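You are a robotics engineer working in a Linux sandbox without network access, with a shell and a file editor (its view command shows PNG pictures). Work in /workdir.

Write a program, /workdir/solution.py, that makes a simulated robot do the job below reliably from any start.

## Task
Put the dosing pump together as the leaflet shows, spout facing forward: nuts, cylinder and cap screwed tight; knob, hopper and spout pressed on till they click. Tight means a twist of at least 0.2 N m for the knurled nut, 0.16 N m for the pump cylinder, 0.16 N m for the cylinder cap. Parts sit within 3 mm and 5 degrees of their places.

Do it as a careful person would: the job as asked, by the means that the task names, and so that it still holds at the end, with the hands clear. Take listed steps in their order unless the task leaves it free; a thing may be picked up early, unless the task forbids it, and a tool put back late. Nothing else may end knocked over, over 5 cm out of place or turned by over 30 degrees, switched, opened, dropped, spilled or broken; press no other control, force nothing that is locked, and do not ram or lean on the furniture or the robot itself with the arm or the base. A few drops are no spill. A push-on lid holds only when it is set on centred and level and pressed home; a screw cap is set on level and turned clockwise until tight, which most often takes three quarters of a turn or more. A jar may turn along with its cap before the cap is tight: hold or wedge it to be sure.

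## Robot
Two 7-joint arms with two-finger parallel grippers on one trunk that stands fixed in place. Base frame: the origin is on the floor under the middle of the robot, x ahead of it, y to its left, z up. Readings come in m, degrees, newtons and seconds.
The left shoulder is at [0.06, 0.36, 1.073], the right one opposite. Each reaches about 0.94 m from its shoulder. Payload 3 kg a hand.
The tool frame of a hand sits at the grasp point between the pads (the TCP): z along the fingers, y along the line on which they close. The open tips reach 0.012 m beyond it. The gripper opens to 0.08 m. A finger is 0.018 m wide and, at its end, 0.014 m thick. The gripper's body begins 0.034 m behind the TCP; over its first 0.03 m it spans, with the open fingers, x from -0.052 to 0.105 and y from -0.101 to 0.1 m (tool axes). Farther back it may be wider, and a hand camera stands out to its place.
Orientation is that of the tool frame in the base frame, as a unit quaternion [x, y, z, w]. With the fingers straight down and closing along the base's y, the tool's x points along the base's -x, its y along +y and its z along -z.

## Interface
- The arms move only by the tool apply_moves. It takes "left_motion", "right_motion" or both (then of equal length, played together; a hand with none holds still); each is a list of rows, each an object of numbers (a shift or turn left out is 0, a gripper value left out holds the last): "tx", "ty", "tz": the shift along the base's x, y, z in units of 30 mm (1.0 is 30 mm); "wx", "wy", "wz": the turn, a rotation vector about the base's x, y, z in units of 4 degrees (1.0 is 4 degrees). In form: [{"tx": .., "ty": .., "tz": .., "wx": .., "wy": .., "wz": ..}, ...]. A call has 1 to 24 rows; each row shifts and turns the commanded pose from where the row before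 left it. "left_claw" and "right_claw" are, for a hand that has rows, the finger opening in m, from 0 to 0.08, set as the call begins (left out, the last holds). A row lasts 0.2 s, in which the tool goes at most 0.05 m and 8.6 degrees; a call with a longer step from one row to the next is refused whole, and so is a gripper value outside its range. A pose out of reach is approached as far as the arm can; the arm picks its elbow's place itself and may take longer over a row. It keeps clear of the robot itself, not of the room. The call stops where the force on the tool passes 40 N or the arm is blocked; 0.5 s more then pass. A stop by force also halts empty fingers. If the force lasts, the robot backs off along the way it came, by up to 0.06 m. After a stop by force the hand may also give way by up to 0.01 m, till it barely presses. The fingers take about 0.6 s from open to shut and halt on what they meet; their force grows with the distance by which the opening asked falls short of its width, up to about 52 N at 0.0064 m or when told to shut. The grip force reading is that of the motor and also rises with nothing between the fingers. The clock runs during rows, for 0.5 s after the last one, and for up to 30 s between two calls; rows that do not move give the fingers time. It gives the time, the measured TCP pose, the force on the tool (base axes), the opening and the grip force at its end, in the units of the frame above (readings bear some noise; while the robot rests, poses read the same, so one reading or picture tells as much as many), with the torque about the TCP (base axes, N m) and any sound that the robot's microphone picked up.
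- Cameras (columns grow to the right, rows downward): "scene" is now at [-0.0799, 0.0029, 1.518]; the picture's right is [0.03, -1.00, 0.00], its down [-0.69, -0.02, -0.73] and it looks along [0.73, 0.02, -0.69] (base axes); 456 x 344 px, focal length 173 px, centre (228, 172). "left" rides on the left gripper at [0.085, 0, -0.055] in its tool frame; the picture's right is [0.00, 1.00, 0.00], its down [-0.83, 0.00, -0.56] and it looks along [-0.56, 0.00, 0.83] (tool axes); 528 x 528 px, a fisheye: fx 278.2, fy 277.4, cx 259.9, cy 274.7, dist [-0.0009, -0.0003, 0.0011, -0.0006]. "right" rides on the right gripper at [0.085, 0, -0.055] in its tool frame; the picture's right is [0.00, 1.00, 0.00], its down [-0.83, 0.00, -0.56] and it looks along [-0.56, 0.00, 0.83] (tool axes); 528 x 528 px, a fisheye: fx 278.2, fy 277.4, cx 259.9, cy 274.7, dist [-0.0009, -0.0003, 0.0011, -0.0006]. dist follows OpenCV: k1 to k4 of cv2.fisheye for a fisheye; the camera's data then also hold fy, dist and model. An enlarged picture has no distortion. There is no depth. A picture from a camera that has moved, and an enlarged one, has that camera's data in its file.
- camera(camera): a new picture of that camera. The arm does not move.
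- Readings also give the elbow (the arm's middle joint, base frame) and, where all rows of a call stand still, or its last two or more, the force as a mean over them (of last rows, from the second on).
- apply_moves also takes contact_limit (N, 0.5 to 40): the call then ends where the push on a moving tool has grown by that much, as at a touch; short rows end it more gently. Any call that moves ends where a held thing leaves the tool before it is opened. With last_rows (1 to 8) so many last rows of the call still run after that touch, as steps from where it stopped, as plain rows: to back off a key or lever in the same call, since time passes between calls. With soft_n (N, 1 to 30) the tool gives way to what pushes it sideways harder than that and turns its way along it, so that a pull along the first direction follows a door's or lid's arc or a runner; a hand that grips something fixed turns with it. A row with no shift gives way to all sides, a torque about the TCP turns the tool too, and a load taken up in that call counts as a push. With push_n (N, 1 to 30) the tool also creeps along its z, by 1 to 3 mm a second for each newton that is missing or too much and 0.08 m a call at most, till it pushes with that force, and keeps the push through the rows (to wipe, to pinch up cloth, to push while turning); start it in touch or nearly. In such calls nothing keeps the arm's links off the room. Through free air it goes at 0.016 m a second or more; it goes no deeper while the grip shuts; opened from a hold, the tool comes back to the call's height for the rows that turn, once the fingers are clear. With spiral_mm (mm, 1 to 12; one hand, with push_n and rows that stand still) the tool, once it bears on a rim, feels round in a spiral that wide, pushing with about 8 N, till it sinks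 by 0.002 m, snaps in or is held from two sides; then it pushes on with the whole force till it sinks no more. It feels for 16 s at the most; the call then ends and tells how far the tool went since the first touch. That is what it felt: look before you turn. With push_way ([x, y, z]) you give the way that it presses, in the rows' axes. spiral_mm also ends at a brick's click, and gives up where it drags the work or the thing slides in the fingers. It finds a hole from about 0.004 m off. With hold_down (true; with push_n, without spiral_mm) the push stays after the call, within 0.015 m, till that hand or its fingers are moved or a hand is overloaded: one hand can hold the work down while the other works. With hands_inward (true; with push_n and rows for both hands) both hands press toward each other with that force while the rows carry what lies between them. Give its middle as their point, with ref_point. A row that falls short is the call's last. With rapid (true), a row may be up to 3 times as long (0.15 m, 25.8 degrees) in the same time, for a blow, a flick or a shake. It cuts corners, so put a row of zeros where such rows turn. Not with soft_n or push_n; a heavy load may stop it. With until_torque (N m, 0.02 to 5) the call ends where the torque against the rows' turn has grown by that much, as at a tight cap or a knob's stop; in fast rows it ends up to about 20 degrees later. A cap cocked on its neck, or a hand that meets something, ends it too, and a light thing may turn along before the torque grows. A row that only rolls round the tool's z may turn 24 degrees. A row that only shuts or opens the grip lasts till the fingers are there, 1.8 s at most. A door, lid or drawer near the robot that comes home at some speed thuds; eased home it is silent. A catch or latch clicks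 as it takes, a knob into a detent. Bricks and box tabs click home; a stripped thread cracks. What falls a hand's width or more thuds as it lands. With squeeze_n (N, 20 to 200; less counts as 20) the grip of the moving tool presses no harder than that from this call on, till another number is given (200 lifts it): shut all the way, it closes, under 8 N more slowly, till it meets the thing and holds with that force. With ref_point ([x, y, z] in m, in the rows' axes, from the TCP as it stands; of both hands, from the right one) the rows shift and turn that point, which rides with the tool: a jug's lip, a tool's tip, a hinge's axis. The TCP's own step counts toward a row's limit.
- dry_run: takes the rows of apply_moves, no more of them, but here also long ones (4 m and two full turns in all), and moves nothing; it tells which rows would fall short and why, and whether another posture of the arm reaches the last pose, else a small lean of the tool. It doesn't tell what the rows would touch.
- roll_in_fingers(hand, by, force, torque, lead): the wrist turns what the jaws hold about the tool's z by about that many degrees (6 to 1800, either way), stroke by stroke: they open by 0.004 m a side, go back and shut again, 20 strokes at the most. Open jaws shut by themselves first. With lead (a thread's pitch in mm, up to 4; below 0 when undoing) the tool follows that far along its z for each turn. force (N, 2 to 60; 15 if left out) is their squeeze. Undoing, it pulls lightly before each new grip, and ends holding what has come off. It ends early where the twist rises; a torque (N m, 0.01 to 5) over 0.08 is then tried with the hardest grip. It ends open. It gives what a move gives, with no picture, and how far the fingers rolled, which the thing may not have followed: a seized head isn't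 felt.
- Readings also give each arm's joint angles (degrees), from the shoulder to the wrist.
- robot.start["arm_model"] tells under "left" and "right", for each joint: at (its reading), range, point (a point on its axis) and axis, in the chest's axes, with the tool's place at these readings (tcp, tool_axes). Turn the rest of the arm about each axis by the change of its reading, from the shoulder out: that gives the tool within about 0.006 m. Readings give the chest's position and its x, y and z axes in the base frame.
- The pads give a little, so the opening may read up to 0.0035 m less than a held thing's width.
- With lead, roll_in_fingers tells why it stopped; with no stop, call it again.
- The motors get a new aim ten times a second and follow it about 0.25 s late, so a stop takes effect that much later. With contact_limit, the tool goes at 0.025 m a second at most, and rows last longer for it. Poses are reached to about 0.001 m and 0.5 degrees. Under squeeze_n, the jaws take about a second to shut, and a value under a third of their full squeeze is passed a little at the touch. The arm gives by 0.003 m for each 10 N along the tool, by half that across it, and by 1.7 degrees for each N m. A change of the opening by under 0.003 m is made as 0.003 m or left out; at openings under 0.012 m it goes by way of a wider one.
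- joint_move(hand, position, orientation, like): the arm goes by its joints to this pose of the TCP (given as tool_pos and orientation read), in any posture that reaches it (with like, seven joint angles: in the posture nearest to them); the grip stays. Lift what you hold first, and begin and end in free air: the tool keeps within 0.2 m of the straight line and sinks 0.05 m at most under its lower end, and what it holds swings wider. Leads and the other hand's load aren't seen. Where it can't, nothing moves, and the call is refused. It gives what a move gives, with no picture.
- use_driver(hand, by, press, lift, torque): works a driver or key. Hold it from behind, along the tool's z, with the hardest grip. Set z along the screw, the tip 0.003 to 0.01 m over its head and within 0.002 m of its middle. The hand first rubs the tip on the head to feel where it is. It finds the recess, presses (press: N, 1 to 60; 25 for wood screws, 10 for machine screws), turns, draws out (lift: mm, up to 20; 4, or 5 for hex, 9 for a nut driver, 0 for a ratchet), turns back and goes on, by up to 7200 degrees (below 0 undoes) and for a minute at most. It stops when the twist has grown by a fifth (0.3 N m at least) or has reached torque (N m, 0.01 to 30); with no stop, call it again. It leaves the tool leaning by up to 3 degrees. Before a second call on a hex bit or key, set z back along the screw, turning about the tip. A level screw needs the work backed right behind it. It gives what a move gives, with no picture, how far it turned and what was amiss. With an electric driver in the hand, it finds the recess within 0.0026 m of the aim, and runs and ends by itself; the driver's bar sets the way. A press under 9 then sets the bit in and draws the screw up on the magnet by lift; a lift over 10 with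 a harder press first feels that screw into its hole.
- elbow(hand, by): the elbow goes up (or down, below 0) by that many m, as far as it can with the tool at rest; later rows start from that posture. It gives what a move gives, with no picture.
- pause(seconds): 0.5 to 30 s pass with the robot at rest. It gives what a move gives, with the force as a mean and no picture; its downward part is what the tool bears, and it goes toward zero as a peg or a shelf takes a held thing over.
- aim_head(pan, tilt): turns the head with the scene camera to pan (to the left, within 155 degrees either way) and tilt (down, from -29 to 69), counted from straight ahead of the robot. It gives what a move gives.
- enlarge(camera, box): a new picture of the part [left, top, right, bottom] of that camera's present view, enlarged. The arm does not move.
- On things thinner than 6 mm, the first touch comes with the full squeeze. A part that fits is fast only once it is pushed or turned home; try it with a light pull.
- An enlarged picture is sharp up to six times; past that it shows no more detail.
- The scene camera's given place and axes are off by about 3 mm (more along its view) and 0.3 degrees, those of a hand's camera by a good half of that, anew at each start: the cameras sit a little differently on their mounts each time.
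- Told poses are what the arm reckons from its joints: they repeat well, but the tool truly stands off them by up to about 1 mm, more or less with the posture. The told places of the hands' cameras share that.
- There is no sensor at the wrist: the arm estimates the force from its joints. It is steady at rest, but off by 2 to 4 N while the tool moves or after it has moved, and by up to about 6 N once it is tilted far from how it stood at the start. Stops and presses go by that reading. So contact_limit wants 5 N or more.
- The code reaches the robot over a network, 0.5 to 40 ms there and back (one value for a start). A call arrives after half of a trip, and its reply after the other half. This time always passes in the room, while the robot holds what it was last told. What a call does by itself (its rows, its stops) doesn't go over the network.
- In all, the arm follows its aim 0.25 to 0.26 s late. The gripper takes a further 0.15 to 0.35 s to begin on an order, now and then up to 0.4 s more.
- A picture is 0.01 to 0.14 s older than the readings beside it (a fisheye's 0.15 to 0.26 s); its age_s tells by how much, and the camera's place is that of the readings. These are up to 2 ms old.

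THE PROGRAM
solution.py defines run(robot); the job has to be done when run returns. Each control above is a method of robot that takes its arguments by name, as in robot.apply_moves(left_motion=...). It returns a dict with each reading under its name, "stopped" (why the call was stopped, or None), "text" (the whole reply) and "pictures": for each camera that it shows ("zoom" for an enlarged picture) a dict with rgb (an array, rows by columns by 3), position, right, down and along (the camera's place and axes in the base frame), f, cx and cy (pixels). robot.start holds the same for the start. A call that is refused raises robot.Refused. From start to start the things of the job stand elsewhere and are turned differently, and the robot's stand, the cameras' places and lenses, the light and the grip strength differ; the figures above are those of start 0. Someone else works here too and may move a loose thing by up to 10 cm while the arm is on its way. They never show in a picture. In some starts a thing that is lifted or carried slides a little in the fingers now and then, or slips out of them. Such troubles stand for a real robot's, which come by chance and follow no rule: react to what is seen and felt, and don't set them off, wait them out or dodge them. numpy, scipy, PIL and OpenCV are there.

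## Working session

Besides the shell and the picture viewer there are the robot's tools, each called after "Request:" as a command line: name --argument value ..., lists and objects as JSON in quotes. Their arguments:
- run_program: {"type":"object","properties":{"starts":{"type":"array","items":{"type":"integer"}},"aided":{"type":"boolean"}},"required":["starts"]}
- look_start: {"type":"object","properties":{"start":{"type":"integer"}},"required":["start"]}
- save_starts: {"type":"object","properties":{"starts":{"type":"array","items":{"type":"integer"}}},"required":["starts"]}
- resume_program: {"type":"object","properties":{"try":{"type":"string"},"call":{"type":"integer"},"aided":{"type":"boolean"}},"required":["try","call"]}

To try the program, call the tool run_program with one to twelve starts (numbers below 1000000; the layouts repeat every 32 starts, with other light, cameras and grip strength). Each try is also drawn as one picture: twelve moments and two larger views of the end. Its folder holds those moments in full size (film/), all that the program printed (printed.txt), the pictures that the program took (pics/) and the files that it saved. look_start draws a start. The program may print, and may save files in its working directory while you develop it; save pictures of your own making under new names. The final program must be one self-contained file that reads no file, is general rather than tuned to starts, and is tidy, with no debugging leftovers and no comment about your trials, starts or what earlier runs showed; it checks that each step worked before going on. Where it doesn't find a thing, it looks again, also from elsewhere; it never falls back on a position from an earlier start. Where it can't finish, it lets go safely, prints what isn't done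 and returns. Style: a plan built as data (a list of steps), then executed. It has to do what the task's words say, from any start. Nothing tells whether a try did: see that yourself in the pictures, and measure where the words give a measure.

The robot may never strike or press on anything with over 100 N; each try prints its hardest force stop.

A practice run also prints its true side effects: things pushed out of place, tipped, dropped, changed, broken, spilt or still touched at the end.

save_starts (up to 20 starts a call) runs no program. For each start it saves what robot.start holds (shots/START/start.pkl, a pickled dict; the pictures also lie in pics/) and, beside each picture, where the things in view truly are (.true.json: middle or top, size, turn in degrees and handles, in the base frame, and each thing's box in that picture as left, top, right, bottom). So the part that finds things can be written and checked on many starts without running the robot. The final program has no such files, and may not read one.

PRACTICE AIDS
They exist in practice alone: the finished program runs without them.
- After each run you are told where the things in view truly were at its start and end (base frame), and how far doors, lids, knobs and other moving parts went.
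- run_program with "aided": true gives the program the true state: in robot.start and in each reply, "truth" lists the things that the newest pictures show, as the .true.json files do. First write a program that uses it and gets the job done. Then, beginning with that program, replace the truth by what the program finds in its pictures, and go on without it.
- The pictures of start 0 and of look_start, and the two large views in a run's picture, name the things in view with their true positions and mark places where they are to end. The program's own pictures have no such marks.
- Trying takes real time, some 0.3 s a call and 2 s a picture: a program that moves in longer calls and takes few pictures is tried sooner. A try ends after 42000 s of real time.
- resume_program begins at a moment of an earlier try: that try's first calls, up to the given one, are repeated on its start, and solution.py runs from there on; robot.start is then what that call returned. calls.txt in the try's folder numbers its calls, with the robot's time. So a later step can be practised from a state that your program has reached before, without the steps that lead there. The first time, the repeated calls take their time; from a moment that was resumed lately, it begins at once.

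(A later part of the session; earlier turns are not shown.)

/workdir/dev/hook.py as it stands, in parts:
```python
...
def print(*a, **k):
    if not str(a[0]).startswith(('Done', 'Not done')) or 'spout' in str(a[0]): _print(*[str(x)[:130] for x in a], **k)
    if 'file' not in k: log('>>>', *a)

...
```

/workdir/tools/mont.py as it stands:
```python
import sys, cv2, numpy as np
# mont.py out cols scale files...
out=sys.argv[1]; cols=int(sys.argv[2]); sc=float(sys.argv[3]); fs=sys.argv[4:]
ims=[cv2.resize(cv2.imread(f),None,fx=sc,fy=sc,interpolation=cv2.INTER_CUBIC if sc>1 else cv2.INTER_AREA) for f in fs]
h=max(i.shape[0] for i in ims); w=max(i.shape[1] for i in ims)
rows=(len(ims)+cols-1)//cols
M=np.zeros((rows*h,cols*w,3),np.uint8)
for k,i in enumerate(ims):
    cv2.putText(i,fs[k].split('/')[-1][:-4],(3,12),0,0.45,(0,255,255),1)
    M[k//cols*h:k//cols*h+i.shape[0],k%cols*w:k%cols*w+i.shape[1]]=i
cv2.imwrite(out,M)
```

```bash
cd /workdir && cat > /tmp/ends065.py <<'E'
import numpy as np
# start: stand x,y,yaw ; block, gasket, cover(x,y,yaw), cylinder, cap, knob, piston, nuts, hopper, spout(x,y,yaw)
D={
311:dict(stand=(.681,.088,-55),cover=(.681,.089,-55),cyl=(.681,.089),knob=(.681,.089),nuts=[(.628,.164),(.734,.012)],hopper=(.65,.134),spout=(.696,.032,-56)),
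312:dict(stand=(.666,.091,-53),cover=(.666,.09,-53),cyl=(.666,.09),knob=(.667,.09),nuts=[(.61,.165),(.722,.016)],hopper=(.633,.134),spout=(.683,.035,-54)),
313:dict(stand=(.683,.094,130),cover=(.684,.095,130),cyl=(.684,.095),knob=(.684,.095),nuts=[(.743,.023),(.624,.165)],hopper=(.719,.053),spout=(.664,.15,129)),
314:dict(stand=(.693,.061,119),cover=(.693,.061,119),cyl=(.693,.061),knob=(.693,.061),nuts=[(.738,-.021),(.648,.142)],hopper=(.719,.012),spout=(.685,.118,117)),
315:dict(stand=(.647,.002,-127),cover=(.647,.002,-127),cyl=(.647,.002),knob=(.647,.002),nuts=[(.703,.076),(.59,-.072)],hopper=(.68,.046),spout=(.598,-.029,-128)),
316:dict(stand=(.684,.09,-53),cover=(.684,.09,-53),cyl=(.684,.09),knob=(.684,.09),nuts=[(.628,.165),(.739,.015)],hopper=(.651,.134),spout=(.7,.034,-54)),
317:dict(stand=(.71,-.008,-43),cover=(.709,-.009,-43),cyl=(.709,-.009),knob=(.709,-.009),nuts=[(.642,.056),(.777,-.072)],hopper=(.669,.029),spout=(.735,-.061,-43)),
318:dict(stand=(.687,.098,-53),cover=(.687,.097,-53),cyl=(.687,.097),knob=(.687,.097),nuts=[(.631,.172),(.744,.024)],hopper=(.654,.141),spout=(.705,.041,-52)),
319:dict(stand=(.682,.091,-56),cover=(.682,.091,-56),cyl=(.682,.091),knob=(.682,.091),nuts=[(.63,.168),(.734,.014)],hopper=(.651,.137),spout=(.696,.035,-58)),
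320:dict(stand=(.654,.005,59),cover=(.654,.006,59),cyl=(.654,.006),knob=(.655,.006),nuts=[(.607,-.075),(.702,.085)],hopper=(.626,-.041),spout=(.7,.044,61)),
321:dict(stand=(.696,.035,108),cover=(.697,.034,108),cyl=(.697,.034),knob=(.698,.035),nuts=[(.725,-.053),(.667,.123)],hopper=(.714,-.018),spout=(.699,.093,109)),
322:dict(stand=(.658,-.022,-144),cover=(.656,-.022,-144),cyl=(.656,-.022),knob=(.657,-.022),nuts=[(.733,.033),(.583,-.077)],hopper=(.701,.01),spout=(.6,-.038,-143)),
}
for s,d in D.items():
    c=complex(*d['stand'][:2]); a=np.exp(1j*np.radians(d['stand'][2]))
    loc=lambda p:(complex(*p[:2])-c)/a*1000
    e={'cover':loc(d['cover']),'cyl':loc(d['cyl']),'knob':loc(d['knob']),'nutIN':loc(d['nuts'][0])+93,'nutOUT':loc(d['nuts'][1])-93,'hopper':loc(d['hopper'])+55}
    sp=loc(d['spout'])
    print(s,' '.join(f'{k} {abs(v):.1f}' for k,v in e.items()),f'| spout middle at ({sp.real:.1f},{sp.imag:.1f}) yaw off {d["spout"][2]-d["stand"][2]}, cover yaw off {d["cover"][2]-d["stand"][2]}')
E
python3 /tmp/ends065.py
```

```text
311 cover 1.0 cyl 1.0 knob 1.0 nutIN 0.4 nutOUT 0.4 hopper 1.1 | spout middle at (54.5,-19.8) yaw off -1, cover yaw off 0
312 cover 1.0 cyl 1.0 knob 1.4 nutIN 0.3 nutOUT 0.7 hopper 0.9 | spout middle at (55.0,-20.1) yaw off -1, cover yaw off 0
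313 cover 1.4 cyl 1.4 knob 1.4 nutIN 0.3 nutOUT 0.8 hopper 1.3 | spout middle at (55.1,-21.4) yaw off -1, cover yaw off 0
314 cover 0.0 cyl 0.0 knob 0.0 nutIN 0.7 nutOUT 0.4 hopper 1.1 | spout middle at (53.7,-20.6) yaw off -2, cover yaw off 0
315 cover 0.0 cyl 0.0 knob 0.0 nutIN 0.3 nutOUT 1.1 hopper 0.1 | spout middle at (54.2,-20.5) yaw off -1, cover yaw off 0
316 cover 0.0 cyl 0.0 knob 0.0 nutIN 0.7 nutOUT 1.2 hopper 0.1 | spout middle at (54.4,-20.9) yaw off -1, cover yaw off 0
317 cover 1.4 cyl 1.4 knob 1.4 nutIN 0.6 nutOUT 1.2 hopper 0.9 | spout middle at (54.4,-21.7) yaw off 0, cover yaw off 0
318 cover 1.0 cyl 1.0 knob 1.0 nutIN 0.3 nutOUT 1.1 hopper 0.9 | spout middle at (56.4,-19.9) yaw off 1, cover yaw off 0
319 cover 0.0 cyl 0.0 knob 0.0 nutIN 0.1 nutOUT 0.1 hopper 0.5 | spout middle at (54.3,-19.7) yaw off -2, cover yaw off 0
320 cover 1.0 cyl 1.0 knob 1.4 nutIN 0.9 nutOUT 0.3 hopper 1.2 | spout middle at (57.1,-19.3) yaw off 2, cover yaw off 0
321 cover 1.4 cyl 1.4 knob 2.0 nutIN 0.5 nutOUT 0.5 hopper 1.2 | spout middle at (54.2,-20.8) yaw off 1, cover yaw off 0
322 cover 2.0 cyl 2.0 knob 1.0 nutIN 0.4 nutOUT 0.4 hopper 1.5 | spout middle at (56.3,-21.1) yaw off 1, cover yaw off 0
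```

View /tmp/last065.png

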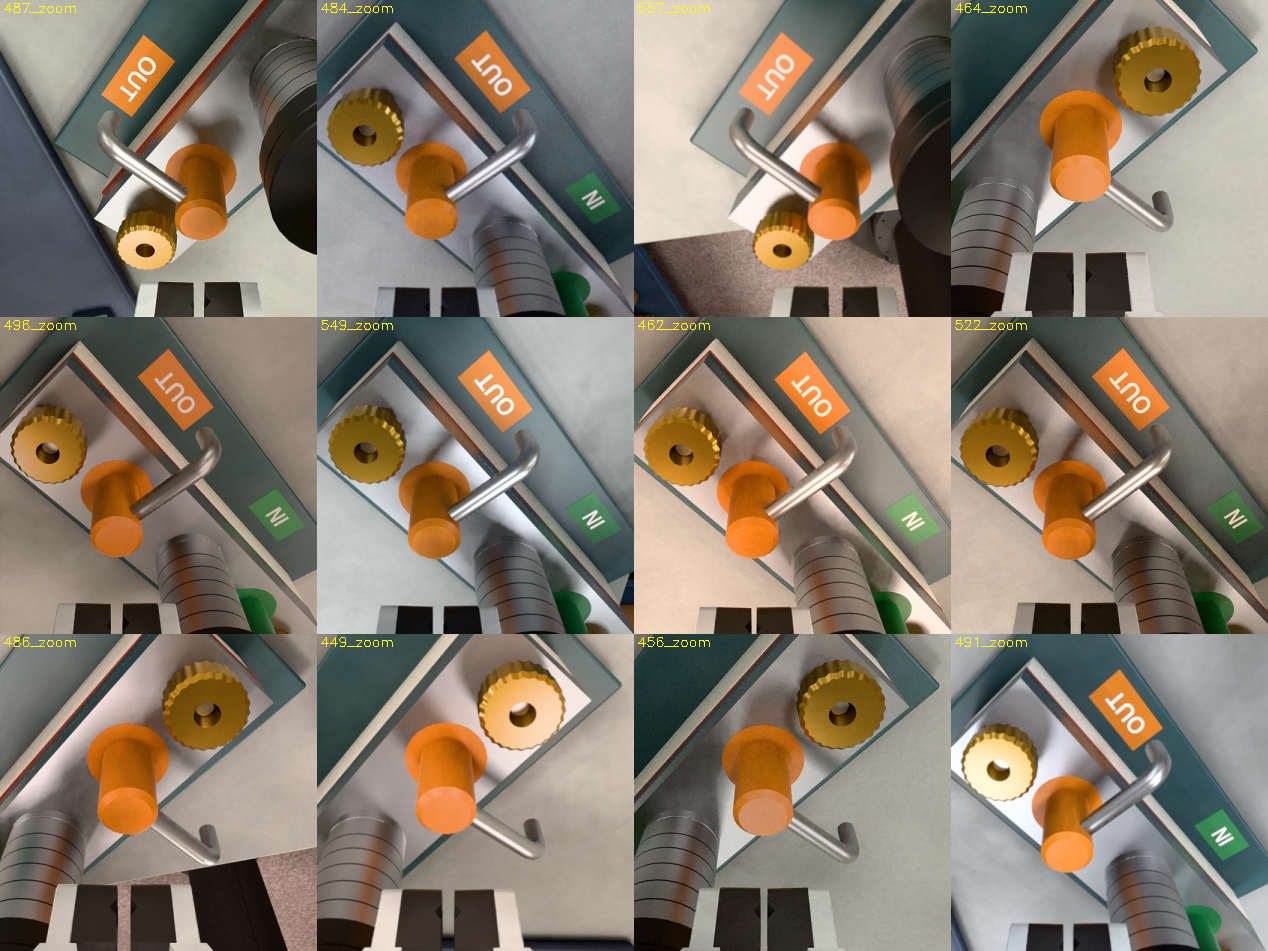

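```bash
cd /workdir && ls pics data start0/pics | head -60
```

```text
data:
cal
hyps.pkl
inhand.pkl
leaflet
r016
r021
r022
r024
r026
r027
refs.pkl
s1.pkl
s10.pkl
s2.pkl
s3.pkl
s4.pkl
s5.pkl
s6.pkl
s7.pkl
s8.pkl
s9.pkl
survey

pics:

start0/pics:
000_left.json
000_left.png
000_right.json
000_right.png
000_scene.json
000_scene.png
```

```bash
cd /workdir && ls -la data/leaflet | head -30
```

```text
total 1768
drwxr-xr-x  2 agent agent   4096 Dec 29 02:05 .
drwxr-xr-x 11 agent agent   4096 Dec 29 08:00 ..
-rw-r--r--  1 agent agent    197 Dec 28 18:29 019_zoom.json
-rw-r--r--  1 agent agent 379021 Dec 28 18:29 019_zoom.png
-rw-r--r--  1 agent agent    194 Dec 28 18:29 020_zoom.json
-rw-r--r--  1 agent agent 334807 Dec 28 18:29 020_zoom.png
-rw-r--r--  1 agent agent    190 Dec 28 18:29 021_zoom.json
-rw-r--r--  1 agent agent 333392 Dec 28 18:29 021_zoom.png
-rw-r--r--  1 agent agent    196 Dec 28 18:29 022_zoom.json
-rw-r--r--  1 agent agent 359389 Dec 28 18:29 022_zoom.png
-rw-r--r--  1 agent agent    195 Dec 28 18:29 023_zoom.json
-rw-r--r--  1 agent agent 365208 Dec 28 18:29 023_zoom.png
```

```bash
cd /workdir && python3 tools/mont.py /tmp/leaf.png 3 0.9 data/leaflet/*.png
```

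```text
(no output)
```

View /tmp/leaf.png

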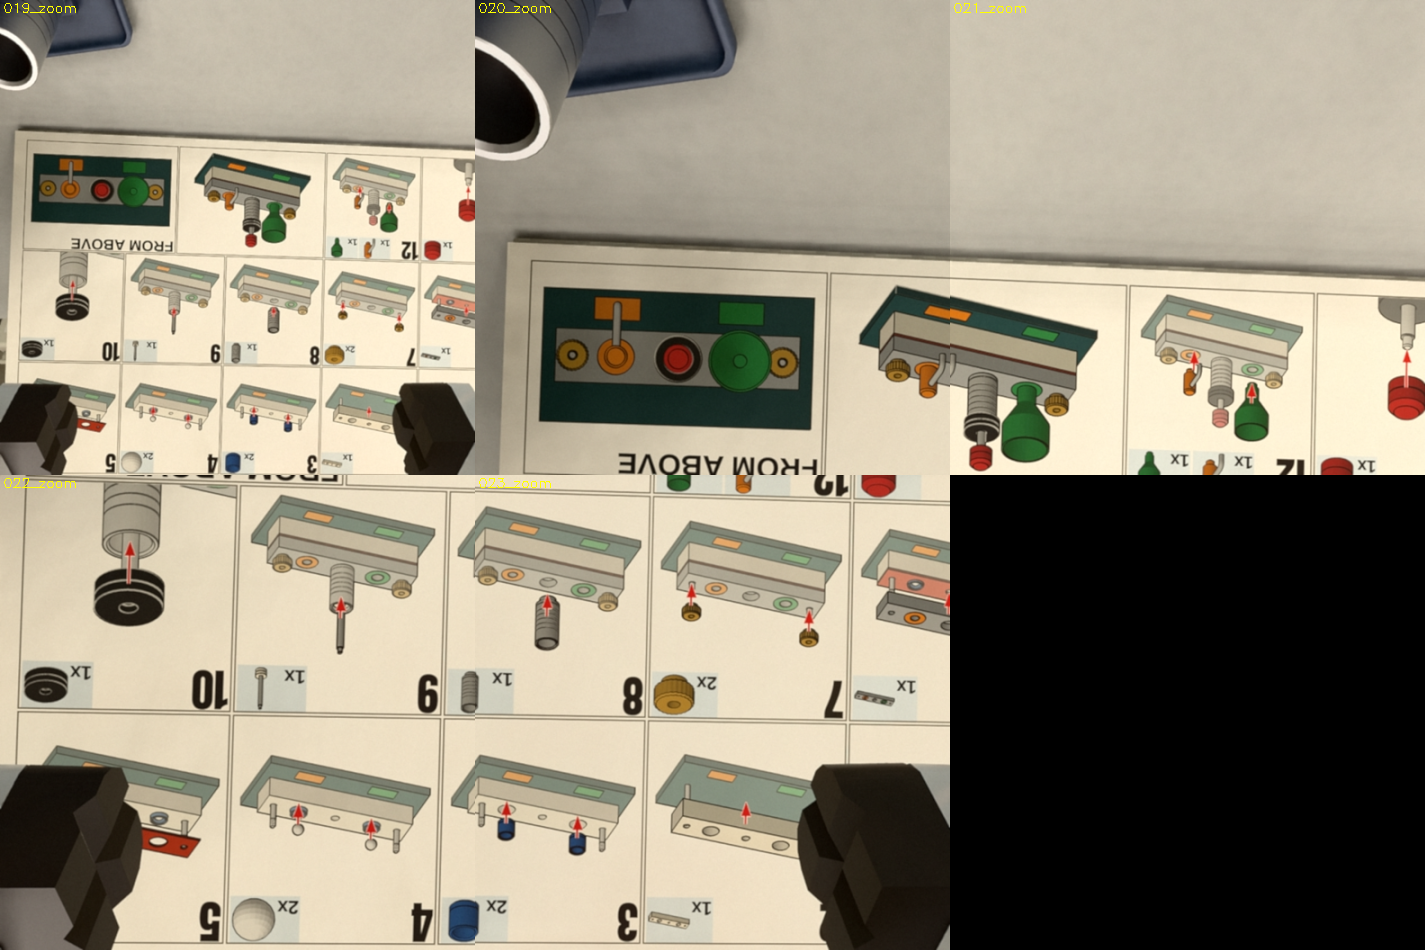

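Request:
run_program --starts '[323,324,325,326,327,328,329,330,331,332]' --aided false

```text
start 323: the program ran to its end; ended at 806 s after 424 calls; force stops 0; side effects: none; picture: runs/066_start323/film.png
truly, at the start (base frame, m): pump stand middle [0.728, 0.111, 0.78], turned 15.0 degrees; valve block middle [0.765, 0.484, 0.76], turned -8.0 degrees; pump gasket middle [0.754, 0.404, 0.758], turned -8.0 degrees; valve cover middle [0.744, 0.324, 0.755], turned -8.0 degrees; valve seat middle [0.715, -0.126, 0.757], turned -86.0 degrees; valve ball middle [0.649, -0.13, 0.753], turned -86.0 degrees; valve seat middle [0.72, -0.201, 0.757], turned -86.0 degrees; valve ball middle [0.654, -0.206, 0.753], turned -86.0 degrees; pump piston middle [0.852, -0.192, 0.795], turned -86.0 degrees; knurled nut middle [0.659, -0.282, 0.754], turned -86.0 degrees; knurled nut middle [0.725, -0.277, 0.754], turned -86.0 degrees; pump cylinder middle [0.846, -0.117, 0.783], turned -86.0 degrees; cylinder cap middle [0.78, -0.121, 0.753], turned -86.0 degrees; piston knob middle [0.786, -0.197, 0.756], turned -86.0 degrees; pump hopper middle [0.857, -0.268, 0.791], turned -86.0 degrees; pump spout middle [0.787, -0.288, 0.767], turned 4.0 degrees
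truly, at the end (base frame, m): pump stand middle [0.661, 0.062, 0.78], turned -40.0 degrees; valve block middle [0.662, 0.062, 0.769], turned -40.0 degrees; pump gasket middle [0.661, 0.061, 0.785], turned -40.0 degrees; valve cover middle [0.66, 0.062, 0.797], turned -40.0 degrees; valve seat middle [0.703, 0.026, 0.778], turned -80.0 degrees; valve ball middle [0.619, 0.097, 0.78], turned -84.0 degrees; valve seat middle [0.619, 0.097, 0.778], turned -77.0 degrees; valve ball middle [0.703, 0.026, 0.78], turned -72.0 degrees; pump piston middle [0.66, 0.062, 0.862], turned -66.0 degrees; knurled nut middle [0.59, 0.122, 0.816], turned -71.0 degrees; knurled nut middle [0.732, 0.002, 0.816], turned -89.0 degrees; pump cylinder middle [0.66, 0.062, 0.835], turned -64.0 degrees; cylinder cap middle [0.66, 0.062, 0.872], turned -65.0 degrees; piston knob middle [0.66, 0.062, 0.915], turned -66.0 degrees; pump hopper middle [0.618, 0.098, 0.843], turned -51.0 degrees; pump spout middle [0.689, 0.012, 0.819], turned -42.0 degrees
Done: finding the parts
Done: bringing the stand within reach
Done: setting the block in
Done: setting the seat in on the IN side
Done: setting the seat in on the OUT side
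Done: setting the ball in on the IN side
Done: setting the ball in on the OUT side
Done: setting the gasket in
Done: setting the cover in
Done: setting the nut in on the IN side, screwing it tight
Done: setting the nut in on the OUT side, screwing it tight
Done: setting the cylinder in, screwing it tight
Done: setting the piston in
Done: setting the cap in, screwing it tight
Done: setting the knob in, pressing it on
Done: setting the hopper in on the IN side, pressing it on
Done: setting the spout in on the OUT side, turning it to face forward, pressing it on

start 324: the program ran to its end; ended at 796 s after 421 calls; force stops 0; side effects: none; picture: runs/066_start324/film.png
truly, at the start (base frame, m): pump stand middle [0.818, 0.115, 0.78], turned 100.0 degrees; valve block middle [0.739, 0.522, 0.76], turned 1.0 degrees; pump gasket middle [0.741, 0.441, 0.758], turned 1.0 degrees; valve cover middle [0.743, 0.36, 0.755], turned 1.0 degrees; valve seat middle [0.728, -0.126, 0.757], turned -90.0 degrees; valve ball middle [0.662, -0.127, 0.753], turned -90.0 degrees; valve seat middle [0.729, -0.202, 0.757], turned -90.0 degrees; valve ball middle [0.663, -0.203, 0.753], turned -90.0 degrees; pump piston middle [0.861, -0.201, 0.795], turned -90.0 degrees; knurled nut middle [0.664, -0.279, 0.754], turned -90.0 degrees; knurled nut middle [0.73, -0.278, 0.754], turned -90.0 degrees; pump cylinder middle [0.86, -0.125, 0.783], turned -90.0 degrees; cylinder cap middle [0.794, -0.126, 0.753], turned -90.0 degrees; piston knob middle [0.795, -0.202, 0.756], turned -90.0 degrees; pump hopper middle [0.862, -0.277, 0.791], turned -90.0 degrees; pump spout middle [0.791, -0.293, 0.767], turned 0.0 degrees
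truly, at the end (base frame, m): pump stand middle [0.675, 0.076, 0.78], turned 134.0 degrees; valve block middle [0.675, 0.076, 0.769], turned -46.0 degrees; pump gasket middle [0.676, 0.076, 0.785], turned -46.0 degrees; valve cover middle [0.676, 0.076, 0.797], turned 134.0 degrees; valve seat middle [0.637, 0.115, 0.778], turned -75.0 degrees; valve ball middle [0.637, 0.115, 0.78], turned -76.0 degrees; valve seat middle [0.713, 0.036, 0.778], turned -74.0 degrees; valve ball middle [0.714, 0.036, 0.78], turned -75.0 degrees; pump piston middle [0.676, 0.076, 0.862], turned -59.0 degrees; knurled nut middle [0.74, 0.009, 0.816], turned -102.0 degrees; knurled nut middle [0.61, 0.143, 0.816], turned -86.0 degrees; pump cylinder middle [0.676, 0.076, 0.835], turned -69.0 degrees; cylinder cap middle [0.676, 0.076, 0.872], turned -71.0 degrees; piston knob middle [0.676, 0.076, 0.915], turned -55.0 degrees; pump hopper middle [0.714, 0.036, 0.843], turned -60.0 degrees; pump spout middle [0.652, 0.13, 0.819], turned 134.0 degrees
Done: finding the parts
Done: bringing the stand within reach
Done: setting the block in
Done: setting the seat in on the IN side
Done: setting the seat in on the OUT side
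Done: setting the ball in on the IN side
Done: setting the ball in on the OUT side
Done: setting the gasket in
Done: setting the cover in
Done: setting the nut in on the IN side, screwing it tight
Done: setting the nut in on the OUT side, screwing it tight
Done: setting the cylinder in, screwing it tight
Done: setting the piston in
Done: setting the cap in, screwing it tight
Done: setting the knob in, pressing it on
Done: setting the hopper in on the IN side, pressing it on
Done: setting the spout in on the OUT side, turning it to face forward, pressing it on

start 325: the program ran to its end; ended at 755 s after 420 calls; force stops 0; side effects: none; picture: runs/066_start325/film.png
truly, at the start (base frame, m): pump stand middle [0.81, 0.02, 0.78], turned 95.0 degrees; valve block middle [0.729, 0.372, 0.76], turned 2.0 degrees; pump gasket middle [0.732, 0.291, 0.758], turned 2.0 degrees; valve cover middle [0.734, 0.21, 0.755], turned 2.0 degrees; valve seat middle [0.717, -0.185, 0.757], turned -99.0 degrees; valve ball middle [0.652, -0.175, 0.753], turned -99.0 degrees; valve seat middle [0.705, -0.26, 0.757], turned -99.0 degrees; valve ball middle [0.64, -0.25, 0.753], turned -99.0 degrees; pump piston middle [0.835, -0.281, 0.795], turned -99.0 degrees; knurled nut middle [0.628, -0.325, 0.754], turned -99.0 degrees; knurled nut middle [0.693, -0.335, 0.754], turned -99.0 degrees; pump cylinder middle [0.847, -0.206, 0.783], turned -99.0 degrees; cylinder cap middle [0.782, -0.196, 0.753], turned -99.0 degrees; piston knob middle [0.77, -0.271, 0.756], turned -99.0 degrees; pump hopper middle [0.823, -0.356, 0.791], turned -99.0 degrees; pump spout middle [0.751, -0.359, 0.767], turned -9.0 degrees
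truly, at the end (base frame, m): pump stand middle [0.685, 0.008, 0.78], turned 146.0 degrees; valve block middle [0.685, 0.008, 0.769], turned -34.0 degrees; pump gasket middle [0.684, 0.008, 0.785], turned -34.0 degrees; valve cover middle [0.684, 0.008, 0.797], turned 146.0 degrees; valve seat middle [0.639, 0.039, 0.778], turned -71.0 degrees; valve ball middle [0.639, 0.039, 0.78], turned -87.0 degrees; valve seat middle [0.73, -0.022, 0.778], turned -91.0 degrees; valve ball middle [0.73, -0.022, 0.78], turned -89.0 degrees; pump piston middle [0.684, 0.008, 0.862], turned -75.0 degrees; knurled nut middle [0.762, -0.044, 0.816], turned -95.0 degrees; knurled nut middle [0.607, 0.059, 0.816], turned -83.0 degrees; pump cylinder middle [0.684, 0.008, 0.835], turned -73.0 degrees; cylinder cap middle [0.684, 0.008, 0.872], turned -88.0 degrees; piston knob middle [0.684, 0.008, 0.915], turned -73.0 degrees; pump hopper middle [0.73, -0.023, 0.843], turned -71.0 degrees; pump spout middle [0.65, 0.055, 0.819], turned 145.0 degrees
Done: finding the parts
Done: bringing the stand within reach
Done: setting the block in
Done: setting the seat in on the IN side
Done: setting the seat in on the OUT side
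Done: setting the ball in on the IN side
Done: setting the ball in on the OUT side
Done: setting the gasket in
Done: setting the cover in
Done: setting the nut in on the IN side, screwing it tight
Done: setting the nut in on the OUT side, screwing it tight
Done: setting the cylinder in, screwing it tight
Done: setting the piston in
Done: setting the cap in, screwing it tight
Done: setting the knob in, pressing it on
Done: setting the hopper in on the IN side, pressing it on
Done: setting the spout in on the OUT side, turning it to face forward, pressing it on

start 326: the program ran to its end; ended at 822 s after 444 calls; force stops 1, the hardest at 43 N; side effects: none; picture: runs/066_start326/film.png
truly, at the start (base frame, m): pump stand middle [0.781, 0.16, 0.78], turned 173.0 degrees; valve block middle [0.716, 0.477, 0.76], turned -4.0 degrees; pump gasket middle [0.71, 0.396, 0.758], turned -4.0 degrees; valve cover middle [0.704, 0.316, 0.755], turned -4.0 degrees; valve seat middle [0.676, -0.122, 0.757], turned -88.0 degrees; valve ball middle [0.61, -0.124, 0.753], turned -88.0 degrees; valve seat middle [0.679, -0.198, 0.757], turned -88.0 degrees; valve ball middle [0.613, -0.2, 0.753], turned -88.0 degrees; pump piston middle [0.811, -0.194, 0.795], turned -88.0 degrees; knurled nut middle [0.615, -0.276, 0.754], turned -88.0 degrees; knurled nut middle [0.681, -0.274, 0.754], turned -88.0 degrees; pump cylinder middle [0.808, -0.118, 0.783], turned -88.0 degrees; cylinder cap middle [0.742, -0.12, 0.753], turned -88.0 degrees; piston knob middle [0.745, -0.196, 0.756], turned -88.0 degrees; pump hopper middle [0.813, -0.27, 0.791], turned -88.0 degrees; pump spout middle [0.742, -0.287, 0.767], turned 2.0 degrees
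truly, at the end (base frame, m): pump stand middle [0.656, 0.031, 0.78], turned 163.0 degrees; valve block middle [0.657, 0.031, 0.769], turned -17.0 degrees; pump gasket middle [0.657, 0.031, 0.785], turned -17.0 degrees; valve cover middle [0.657, 0.031, 0.797], turned 163.0 degrees; valve seat middle [0.71, 0.016, 0.778], turned -76.0 degrees; valve ball middle [0.71, 0.017, 0.78], turned -74.0 degrees; valve seat middle [0.604, 0.047, 0.778], turned -63.0 degrees; valve ball middle [0.604, 0.047, 0.78], turned -74.0 degrees; pump piston middle [0.657, 0.031, 0.862], turned -75.0 degrees; knurled nut middle [0.745, 0.004, 0.816], turned -100.0 degrees; knurled nut middle [0.567, 0.058, 0.816], turned -87.0 degrees; pump cylinder middle [0.657, 0.031, 0.835], turned -73.0 degrees; cylinder cap middle [0.657, 0.031, 0.872], turned -75.0 degrees; piston knob middle [0.657, 0.031, 0.915], turned -75.0 degrees; pump hopper middle [0.709, 0.016, 0.843], turned -60.0 degrees; pump spout middle [0.61, 0.067, 0.819], turned 163.0 degrees
Done: finding the parts
Done: bringing the stand within reach
Done: setting the block in
Done: setting the seat in on the IN side
Done: setting the seat in on the OUT side
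Done: setting the ball in on the IN side
Done: setting the ball in on the OUT side
Done: setting the gasket in
Done: setting the cover in
Done: setting the nut in on the IN side, screwing it tight
Done: setting the nut in on the OUT side, screwing it tight
Done: setting the cylinder in, screwing it tight
Done: setting the piston in
Done: setting the cap in, screwing it tight
Done: setting the knob in, pressing it on
Done: setting the hopper in on the IN side, pressing it on
Done: setting the spout in on the OUT side, turning it to face forward, pressing it on

start 327: the program ran to its end; ended at 785 s after 428 calls; force stops 0; side effects: none; picture: runs/066_start327/film.png
truly, at the start (base frame, m): pump stand middle [0.723, 0.093, 0.78], turned -15.0 degrees; valve block middle [0.677, 0.555, 0.76], turned 0.0 degrees; pump gasket middle [0.676, 0.474, 0.758], turned 0.0 degrees; valve cover middle [0.676, 0.393, 0.755], turned 0.0 degrees; valve seat middle [0.686, -0.105, 0.757], turned -87.0 degrees; valve ball middle [0.62, -0.109, 0.753], turned -87.0 degrees; valve seat middle [0.691, -0.181, 0.757], turned -87.0 degrees; valve ball middle [0.625, -0.185, 0.753], turned -87.0 degrees; pump piston middle [0.822, -0.174, 0.795], turned -87.0 degrees; knurled nut middle [0.629, -0.261, 0.754], turned -87.0 degrees; knurled nut middle [0.695, -0.257, 0.754], turned -87.0 degrees; pump cylinder middle [0.818, -0.098, 0.783], turned -87.0 degrees; cylinder cap middle [0.752, -0.102, 0.753], turned -87.0 degrees; piston knob middle [0.757, -0.177, 0.756], turned -87.0 degrees; pump hopper middle [0.827, -0.25, 0.791], turned -87.0 degrees; pump spout middle [0.757, -0.268, 0.767], turned 3.0 degrees
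truly, at the end (base frame, m): pump stand middle [0.668, 0.087, 0.78], turned -47.0 degrees; valve block middle [0.668, 0.088, 0.769], turned -47.0 degrees; pump gasket middle [0.668, 0.088, 0.785], turned -47.0 degrees; valve cover middle [0.668, 0.088, 0.797], turned -47.0 degrees; valve seat middle [0.63, 0.128, 0.778], turned -72.0 degrees; valve ball middle [0.63, 0.128, 0.78], turned -73.0 degrees; valve seat middle [0.706, 0.048, 0.778], turned -73.0 degrees; valve ball middle [0.705, 0.048, 0.78], turned -77.0 degrees; pump piston middle [0.668, 0.088, 0.862], turned -58.0 degrees; knurled nut middle [0.605, 0.155, 0.816], turned -83.0 degrees; knurled nut middle [0.732, 0.019, 0.816], turned -98.0 degrees; pump cylinder middle [0.668, 0.088, 0.835], turned -72.0 degrees; cylinder cap middle [0.668, 0.088, 0.872], turned -72.0 degrees; piston knob middle [0.668, 0.088, 0.915], turned -59.0 degrees; pump hopper middle [0.631, 0.128, 0.843], turned -45.0 degrees; pump spout middle [0.69, 0.034, 0.819], turned -49.0 degrees
Done: finding the parts
Done: bringing the stand within reach
Setback in setting the block in: the block is not where it was
Done: setting the block in
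Done: setting the seat in on the IN side
Done: setting the seat in on the OUT side
Done: setting the ball in on the IN side
Done: setting the ball in on the OUT side
Done: setting the gasket in
Done: setting the cover in
Done: setting the nut in on the IN side, screwing it tight
Done: setting the nut in on the OUT side, screwing it tight
Done: setting the cylinder in, screwing it tight
Done: setting the piston in
Done: setting the cap in, screwing it tight
Done: setting the knob in, pressing it on
Done: setting the hopper in on the IN side, pressing it on
Done: setting the spout in on the OUT side, turning it to face forward, pressing it on

start 328: the program ran to its end; ended at 905 s after 451 calls; force stops 0; side effects: none; picture: runs/066_start328/film.png
truly, at the start (base frame, m): pump stand middle [0.795, 0.14, 0.78], turned 74.0 degrees; valve block middle [0.804, 0.541, 0.76], turned -25.0 degrees; pump gasket middle [0.771, 0.468, 0.758], turned -25.0 degrees; valve cover middle [0.737, 0.394, 0.755], turned -25.0 degrees; valve seat middle [0.732, -0.064, 0.757], turned -87.0 degrees; valve ball middle [0.666, -0.067, 0.753], turned -87.0 degrees; valve seat middle [0.736, -0.139, 0.757], turned -87.0 degrees; valve ball middle [0.67, -0.143, 0.753], turned -87.0 degrees; pump piston middle [0.868, -0.133, 0.795], turned -87.0 degrees; knurled nut middle [0.674, -0.219, 0.754], turned -87.0 degrees; knurled nut middle [0.74, -0.215, 0.754], turned -87.0 degrees; pump cylinder middle [0.864, -0.057, 0.783], turned -87.0 degrees; cylinder cap middle [0.798, -0.06, 0.753], turned -87.0 degrees; piston knob middle [0.802, -0.136, 0.756], turned -87.0 degrees; pump hopper middle [0.872, -0.209, 0.791], turned -87.0 degrees; pump spout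 middle [0.801, -0.227, 0.767], turned 3.0 degrees
truly, at the end (base frame, m): pump stand middle [0.681, 0.11, 0.78], turned 127.0 degrees; valve block middle [0.681, 0.11, 0.769], turned -53.0 degrees; pump gasket middle [0.681, 0.11, 0.785], turned -53.0 degrees; valve cover middle [0.681, 0.109, 0.797], turned 127.0 degrees; valve seat middle [0.648, 0.153, 0.778], turned -64.0 degrees; valve ball middle [0.715, 0.066, 0.78], turned -80.0 degrees; valve seat middle [0.715, 0.066, 0.778], turned -76.0 degrees; valve ball middle [0.648, 0.153, 0.78], turned -65.0 degrees; pump piston middle [0.681, 0.108, 0.862], turned -64.0 degrees; knurled nut middle [0.738, 0.036, 0.816], turned -80.0 degrees; knurled nut middle [0.625, 0.183, 0.816], turned -74.0 degrees; pump cylinder middle [0.681, 0.109, 0.835], turned -65.0 degrees; cylinder cap middle [0.681, 0.109, 0.872], turned -65.0 degrees; piston knob middle [0.681, 0.108, 0.915], turned -65.0 degrees; pump hopper middle [0.715, 0.065, 0.843], turned -64.0 degrees; pump spout middle [0.664, 0.165, 0.819], turned 128.0 degrees
Done: finding the parts
Done: bringing the stand within reach
Done: setting the block in
Done: setting the seat in on the IN side
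Done: setting the seat in on the OUT side
Done: setting the ball in on the IN side
Done: setting the ball in on the OUT side
Done: setting the gasket in
Done: setting the cover in
Done: setting the nut in on the IN side, screwing it tight
Done: setting the nut in on the OUT side, screwing it tight
Done: setting the cylinder in, screwing it tight
Done: setting the piston in
Done: setting the cap in, screwing it tight
Done: setting the knob in, pressing it on
Done: setting the hopper in on the IN side, pressing it on
Done: setting the spout in on the OUT side, turning it to face forward, pressing it on

start 329: the program ran to its end; ended at 737 s after 419 calls; force stops 0; side effects: none; picture: runs/066_start329/film.png
truly, at the start (base frame, m): pump stand middle [0.768, 0.025, 0.78], turned -6.0 degrees; valve block middle [0.684, 0.417, 0.76], turned 26.0 degrees; pump gasket middle [0.72, 0.345, 0.758], turned 26.0 degrees; valve cover middle [0.756, 0.272, 0.755], turned 26.0 degrees; valve seat middle [0.698, -0.208, 0.757], turned -84.0 degrees; valve ball middle [0.633, -0.215, 0.753], turned -84.0 degrees; valve seat middle [0.707, -0.284, 0.757], turned -84.0 degrees; valve ball middle [0.641, -0.291, 0.753], turned -84.0 degrees; pump piston middle [0.838, -0.269, 0.795], turned -84.0 degrees; knurled nut middle [0.65, -0.367, 0.754], turned -84.0 degrees; knurled nut middle [0.715, -0.359, 0.754], turned -84.0 degrees; pump cylinder middle [0.83, -0.194, 0.783], turned -84.0 degrees; cylinder cap middle [0.764, -0.201, 0.753], turned -84.0 degrees; piston knob middle [0.772, -0.276, 0.756], turned -84.0 degrees; pump hopper middle [0.846, -0.345, 0.791], turned -84.0 degrees; pump spout middle [0.778, -0.367, 0.767], turned 6.0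 degrees
truly, at the end (base frame, m): pump stand middle [0.669, -0.033, 0.78], turned 19.0 degrees; valve block middle [0.668, -0.033, 0.769], turned 19.0 degrees; pump gasket middle [0.669, -0.033, 0.785], turned 19.0 degrees; valve cover middle [0.67, -0.033, 0.797], turned 19.0 degrees; valve seat middle [0.721, -0.015, 0.778], turned -65.0 degrees; valve ball middle [0.617, -0.051, 0.78], turned -64.0 degrees; valve seat middle [0.617, -0.051, 0.778], turned -65.0 degrees; valve ball middle [0.721, -0.015, 0.78], turned -65.0 degrees; pump piston middle [0.67, -0.033, 0.862], turned -64.0 degrees; knurled nut middle [0.581, -0.064, 0.816], turned -75.0 degrees; knurled nut middle [0.757, -0.003, 0.816], turned -73.0 degrees; pump cylinder middle [0.67, -0.033, 0.835], turned -64.0 degrees; cylinder cap middle [0.67, -0.033, 0.872], turned -63.0 degrees; piston knob middle [0.67, -0.033, 0.915], turned -64.0 degrees; pump hopper middle [0.618, -0.051, 0.843], turned -65.0 degrees; pump spout middle [0.729, -0.034, 0.819], turned 21.0 degrees
Done: finding the parts
Done: bringing the stand within reach
Done: setting the block in
Done: setting the seat in on the IN side
Done: setting the seat in on the OUT side
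Done: setting the ball in on the IN side
Done: setting the ball in on the OUT side
Done: setting the gasket in
Done: setting the cover in
Done: setting the nut in on the IN side, screwing it tight
Done: setting the nut in on the OUT side, screwing it tight
Done: setting the cylinder in, screwing it tight
Done: setting the piston in
Done: setting the cap in, screwing it tight
Done: setting the knob in, pressing it on
Done: setting the hopper in on the IN side, pressing it on
Done: setting the spout in on the OUT side, turning it to face forward, pressing it on

start 330: the program ran to its end; ended at 834 s after 417 calls; force stops 1, the hardest at 40 N; side effects: none; picture: runs/066_start330/film.png
truly, at the start (base frame, m): pump stand middle [0.801, 0.004, 0.78], turned 78.0 degrees; valve block middle [0.768, 0.39, 0.76], turned -2.0 degrees; pump gasket middle [0.765, 0.309, 0.758], turned -2.0 degrees; valve cover middle [0.761, 0.228, 0.755], turned -2.0 degrees; valve seat middle [0.721, -0.212, 0.757], turned -98.0 degrees; valve ball middle [0.656, -0.203, 0.753], turned -98.0 degrees; valve seat middle [0.711, -0.287, 0.757], turned -98.0 degrees; valve ball middle [0.646, -0.279, 0.753], turned -98.0 degrees; pump piston middle [0.842, -0.305, 0.795], turned -98.0 degrees; knurled nut middle [0.636, -0.354, 0.754], turned -98.0 degrees; knurled nut middle [0.701, -0.363, 0.754], turned -98.0 degrees; pump cylinder middle [0.852, -0.229, 0.783], turned -98.0 degrees; cylinder cap middle [0.787, -0.221, 0.753], turned -98.0 degrees; piston knob middle [0.777, -0.296, 0.756], turned -98.0 degrees; pump hopper middle [0.832, -0.38, 0.791], turned -98.0 degrees; pump spout middle [0.76, -0.385, 0.767], turned -8.0 degrees
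truly, at the end (base frame, m): pump stand middle [0.659, -0.031, 0.78], turned 35.0 degrees; valve block middle [0.658, -0.031, 0.769], turned 35.0 degrees; pump gasket middle [0.659, -0.03, 0.785], turned 35.0 degrees; valve cover middle [0.658, -0.031, 0.797], turned 35.0 degrees; valve seat middle [0.704, 0.001, 0.778], turned -83.0 degrees; valve ball middle [0.614, -0.062, 0.78], turned -78.0 degrees; valve seat middle [0.614, -0.062, 0.778], turned -79.0 degrees; valve ball middle [0.704, 0.0, 0.78], turned -79.0 degrees; pump piston middle [0.658, -0.031, 0.862], turned -76.0 degrees; knurled nut middle [0.735, 0.022, 0.816], turned -86.0 degrees; knurled nut middle [0.582, -0.084, 0.816], turned -82.0 degrees; pump cylinder middle [0.658, -0.031, 0.835], turned -78.0 degrees; cylinder cap middle [0.658, -0.031, 0.872], turned -81.0 degrees; piston knob middle [0.658, -0.031, 0.915], turned -78.0 degrees; pump hopper middle [0.613, -0.063, 0.843], turned -62.0 degrees; pump spout middle [0.715, -0.016, 0.819], turned 35.0 degrees
Done: finding the parts
Done: bringing the stand within reach
Done: setting the block in
Done: setting the seat in on the IN side
Done: setting the seat in on the OUT side
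Done: setting the ball in on the IN side
Done: setting the ball in on the OUT side
Done: setting the gasket in
Done: setting the cover in
Done: setting the nut in on the IN side, screwing it tight
Done: setting the nut in on the OUT side, screwing it tight
Done: setting the cylinder in, screwing it tight
Done: setting the piston in
Done: setting the cap in, screwing it tight
Done: setting the knob in, pressing it on
Done: setting the hopper in on the IN side, pressing it on
Done: setting the spout in on the OUT side, turning it to face forward, pressing it on

start 331: the program ran to its end; ended at 754 s after 417 calls; force stops 0; side effects: none; picture: runs/066_start331/film.png
truly, at the start (base frame, m): pump stand middle [0.697, 0.142, 0.78], turned -12.0 degrees; valve block middle [0.749, 0.492, 0.76], turned 3.0 degrees; pump gasket middle [0.753, 0.412, 0.758], turned 3.0 degrees; valve cover middle [0.757, 0.331, 0.755], turned 3.0 degrees; valve seat middle [0.723, -0.139, 0.757], turned -104.0 degrees; valve ball middle [0.659, -0.123, 0.753], turned -104.0 degrees; valve seat middle [0.705, -0.212, 0.757], turned -104.0 degrees; valve ball middle [0.641, -0.197, 0.753], turned -104.0 degrees; pump piston middle [0.833, -0.244, 0.795], turned -104.0 degrees; knurled nut middle [0.622, -0.27, 0.754], turned -104.0 degrees; knurled nut middle [0.686, -0.286, 0.754], turned -104.0 degrees; pump cylinder middle [0.851, -0.17, 0.783], turned -104.0 degrees; cylinder cap middle [0.787, -0.154, 0.753], turned -104.0 degrees; piston knob middle [0.769, -0.228, 0.756], turned -104.0 degrees; pump hopper middle [0.815, -0.318, 0.791], turned -104.0 degrees; pump spout middle [0.742, -0.315, 0.767], turned -14.0 degrees
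truly, at the end (base frame, m): pump stand middle [0.66, 0.082, 0.78], turned -45.0 degrees; valve block middle [0.66, 0.082, 0.769], turned -45.0 degrees; pump gasket middle [0.661, 0.081, 0.785], turned -45.0 degrees; valve cover middle [0.661, 0.081, 0.797], turned -45.0 degrees; valve seat middle [0.622, 0.121, 0.778], turned -88.0 degrees; valve ball middle [0.7, 0.043, 0.78], turned -85.0 degrees; valve seat middle [0.699, 0.043, 0.778], turned -87.0 degrees; valve ball middle [0.622, 0.121, 0.78], turned -70.0 degrees; pump piston middle [0.661, 0.081, 0.862], turned -74.0 degrees; knurled nut middle [0.594, 0.147, 0.816], turned -96.0 degrees; knurled nut middle [0.727, 0.016, 0.816], turned -113.0 degrees; pump cylinder middle [0.661, 0.081, 0.835], turned -73.0 degrees; cylinder cap middle [0.661, 0.081, 0.872], turned -89.0 degrees; piston knob middle [0.661, 0.081, 0.915], turned -73.0 degrees; pump hopper middle [0.622, 0.12, 0.843], turned -74.0 degrees; pump spout middle [0.685, 0.028, 0.819], turned -45.0 degrees
Done: finding the parts
Done: bringing the stand within reach
Done: setting the block in
Done: setting the seat in on the IN side
Done: setting the seat in on the OUT side
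Done: setting the ball in on the IN side
Done: setting the ball in on the OUT side
Done: setting the gasket in
Done: setting the cover in
Done: setting the nut in on the IN side, screwing it tight
Done: setting the nut in on the OUT side, screwing it tight
Done: setting the cylinder in, screwing it tight
Done: setting the piston in
Done: setting the cap in, screwing it tight
Done: setting the knob in, pressing it on
Done: setting the hopper in on the IN side, pressing it on
Done: setting the spout in on the OUT side, turning it to face forward, pressing it on

start 332: the program ran to its end; ended at 790 s after 414 calls; force stops 0; side effects: none; picture: runs/066_start332/film.png
truly, at the start (base frame, m): pump stand middle [0.749, 0.144, 0.78], turned 62.0 degrees; valve block middle [0.724, 0.527, 0.76], turned 4.0 degrees; pump gasket middle [0.73, 0.446, 0.758], turned 4.0 degrees; valve cover middle [0.736, 0.365, 0.755], turned 4.0 degrees; valve seat middle [0.688, -0.086, 0.757], turned -88.0 degrees; valve ball middle [0.622, -0.088, 0.753], turned -88.0 degrees; valve seat middle [0.691, -0.162, 0.757], turned -88.0 degrees; valve ball middle [0.625, -0.164, 0.753], turned -88.0 degrees; pump piston middle [0.823, -0.158, 0.795], turned -88.0 degrees; knurled nut middle [0.627, -0.24, 0.754], turned -88.0 degrees; knurled nut middle [0.693, -0.238, 0.754], turned -88.0 degrees; pump cylinder middle [0.82, -0.082, 0.783], turned -88.0 degrees; cylinder cap middle [0.754, -0.084, 0.753], turned -88.0 degrees; piston knob middle [0.757, -0.16, 0.756], turned -88.0 degrees; pump hopper middle [0.825, -0.234, 0.791], turned -88.0 degrees; pump spout middle [0.755, -0.251, 0.767], turned 2.0 degrees
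truly, at the end (base frame, m): pump stand middle [0.647, 0.13, 0.78], turned 129.0 degrees; valve block middle [0.646, 0.129, 0.769], turned -51.0 degrees; pump gasket middle [0.646, 0.13, 0.785], turned -51.0 degrees; valve cover middle [0.646, 0.13, 0.797], turned 129.0 degrees; valve seat middle [0.611, 0.172, 0.778], turned -64.0 degrees; valve ball middle [0.682, 0.087, 0.78], turned -79.0 degrees; valve seat middle [0.681, 0.087, 0.778], turned -78.0 degrees; valve ball middle [0.612, 0.172, 0.78], turned -64.0 degrees; pump piston middle [0.646, 0.13, 0.862], turned -64.0 degrees; knurled nut middle [0.706, 0.058, 0.816], turned -86.0 degrees; knurled nut middle [0.588, 0.202, 0.816], turned -74.0 degrees; pump cylinder middle [0.646, 0.13, 0.835], turned -59.0 degrees; cylinder cap middle [0.646, 0.13, 0.872], turned -61.0 degrees; piston knob middle [0.646, 0.13, 0.915], turned -63.0 degrees; pump hopper middle [0.681, 0.087, 0.843], turned -63.0 degrees; pump spout middle [0.627, 0.185, 0.819], turned 128.0 degrees
Done: finding the parts
Done: bringing the stand within reach
Done: setting the block in
Done: setting the seat in on the IN side
Done: setting the seat in on the OUT side
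Done: setting the ball in on the IN side
Done: setting the ball in on the OUT side
Done: setting the gasket in
Done: setting the cover in
Done: setting the nut in on the IN side, screwing it tight
Done: setting the nut in on the OUT side, screwing it tight
Done: setting the cylinder in, screwing it tight
Done: setting the piston in
Done: setting the cap in, screwing it tight
Done: setting the knob in, pressing it on
Done: setting the hopper in on the IN side, pressing it on
Done: setting the spout in on the OUT side, turning it to face forward, pressing it on
```

```bash
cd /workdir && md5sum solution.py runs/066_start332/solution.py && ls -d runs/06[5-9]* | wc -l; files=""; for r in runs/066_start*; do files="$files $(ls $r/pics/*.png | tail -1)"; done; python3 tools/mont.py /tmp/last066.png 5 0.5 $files
```

```text
cb81845640faa43bbf6fa416614a5aee  solution.py
cb81845640faa43bbf6fa416614a5aee  runs/066_start332/solution.py
22
```

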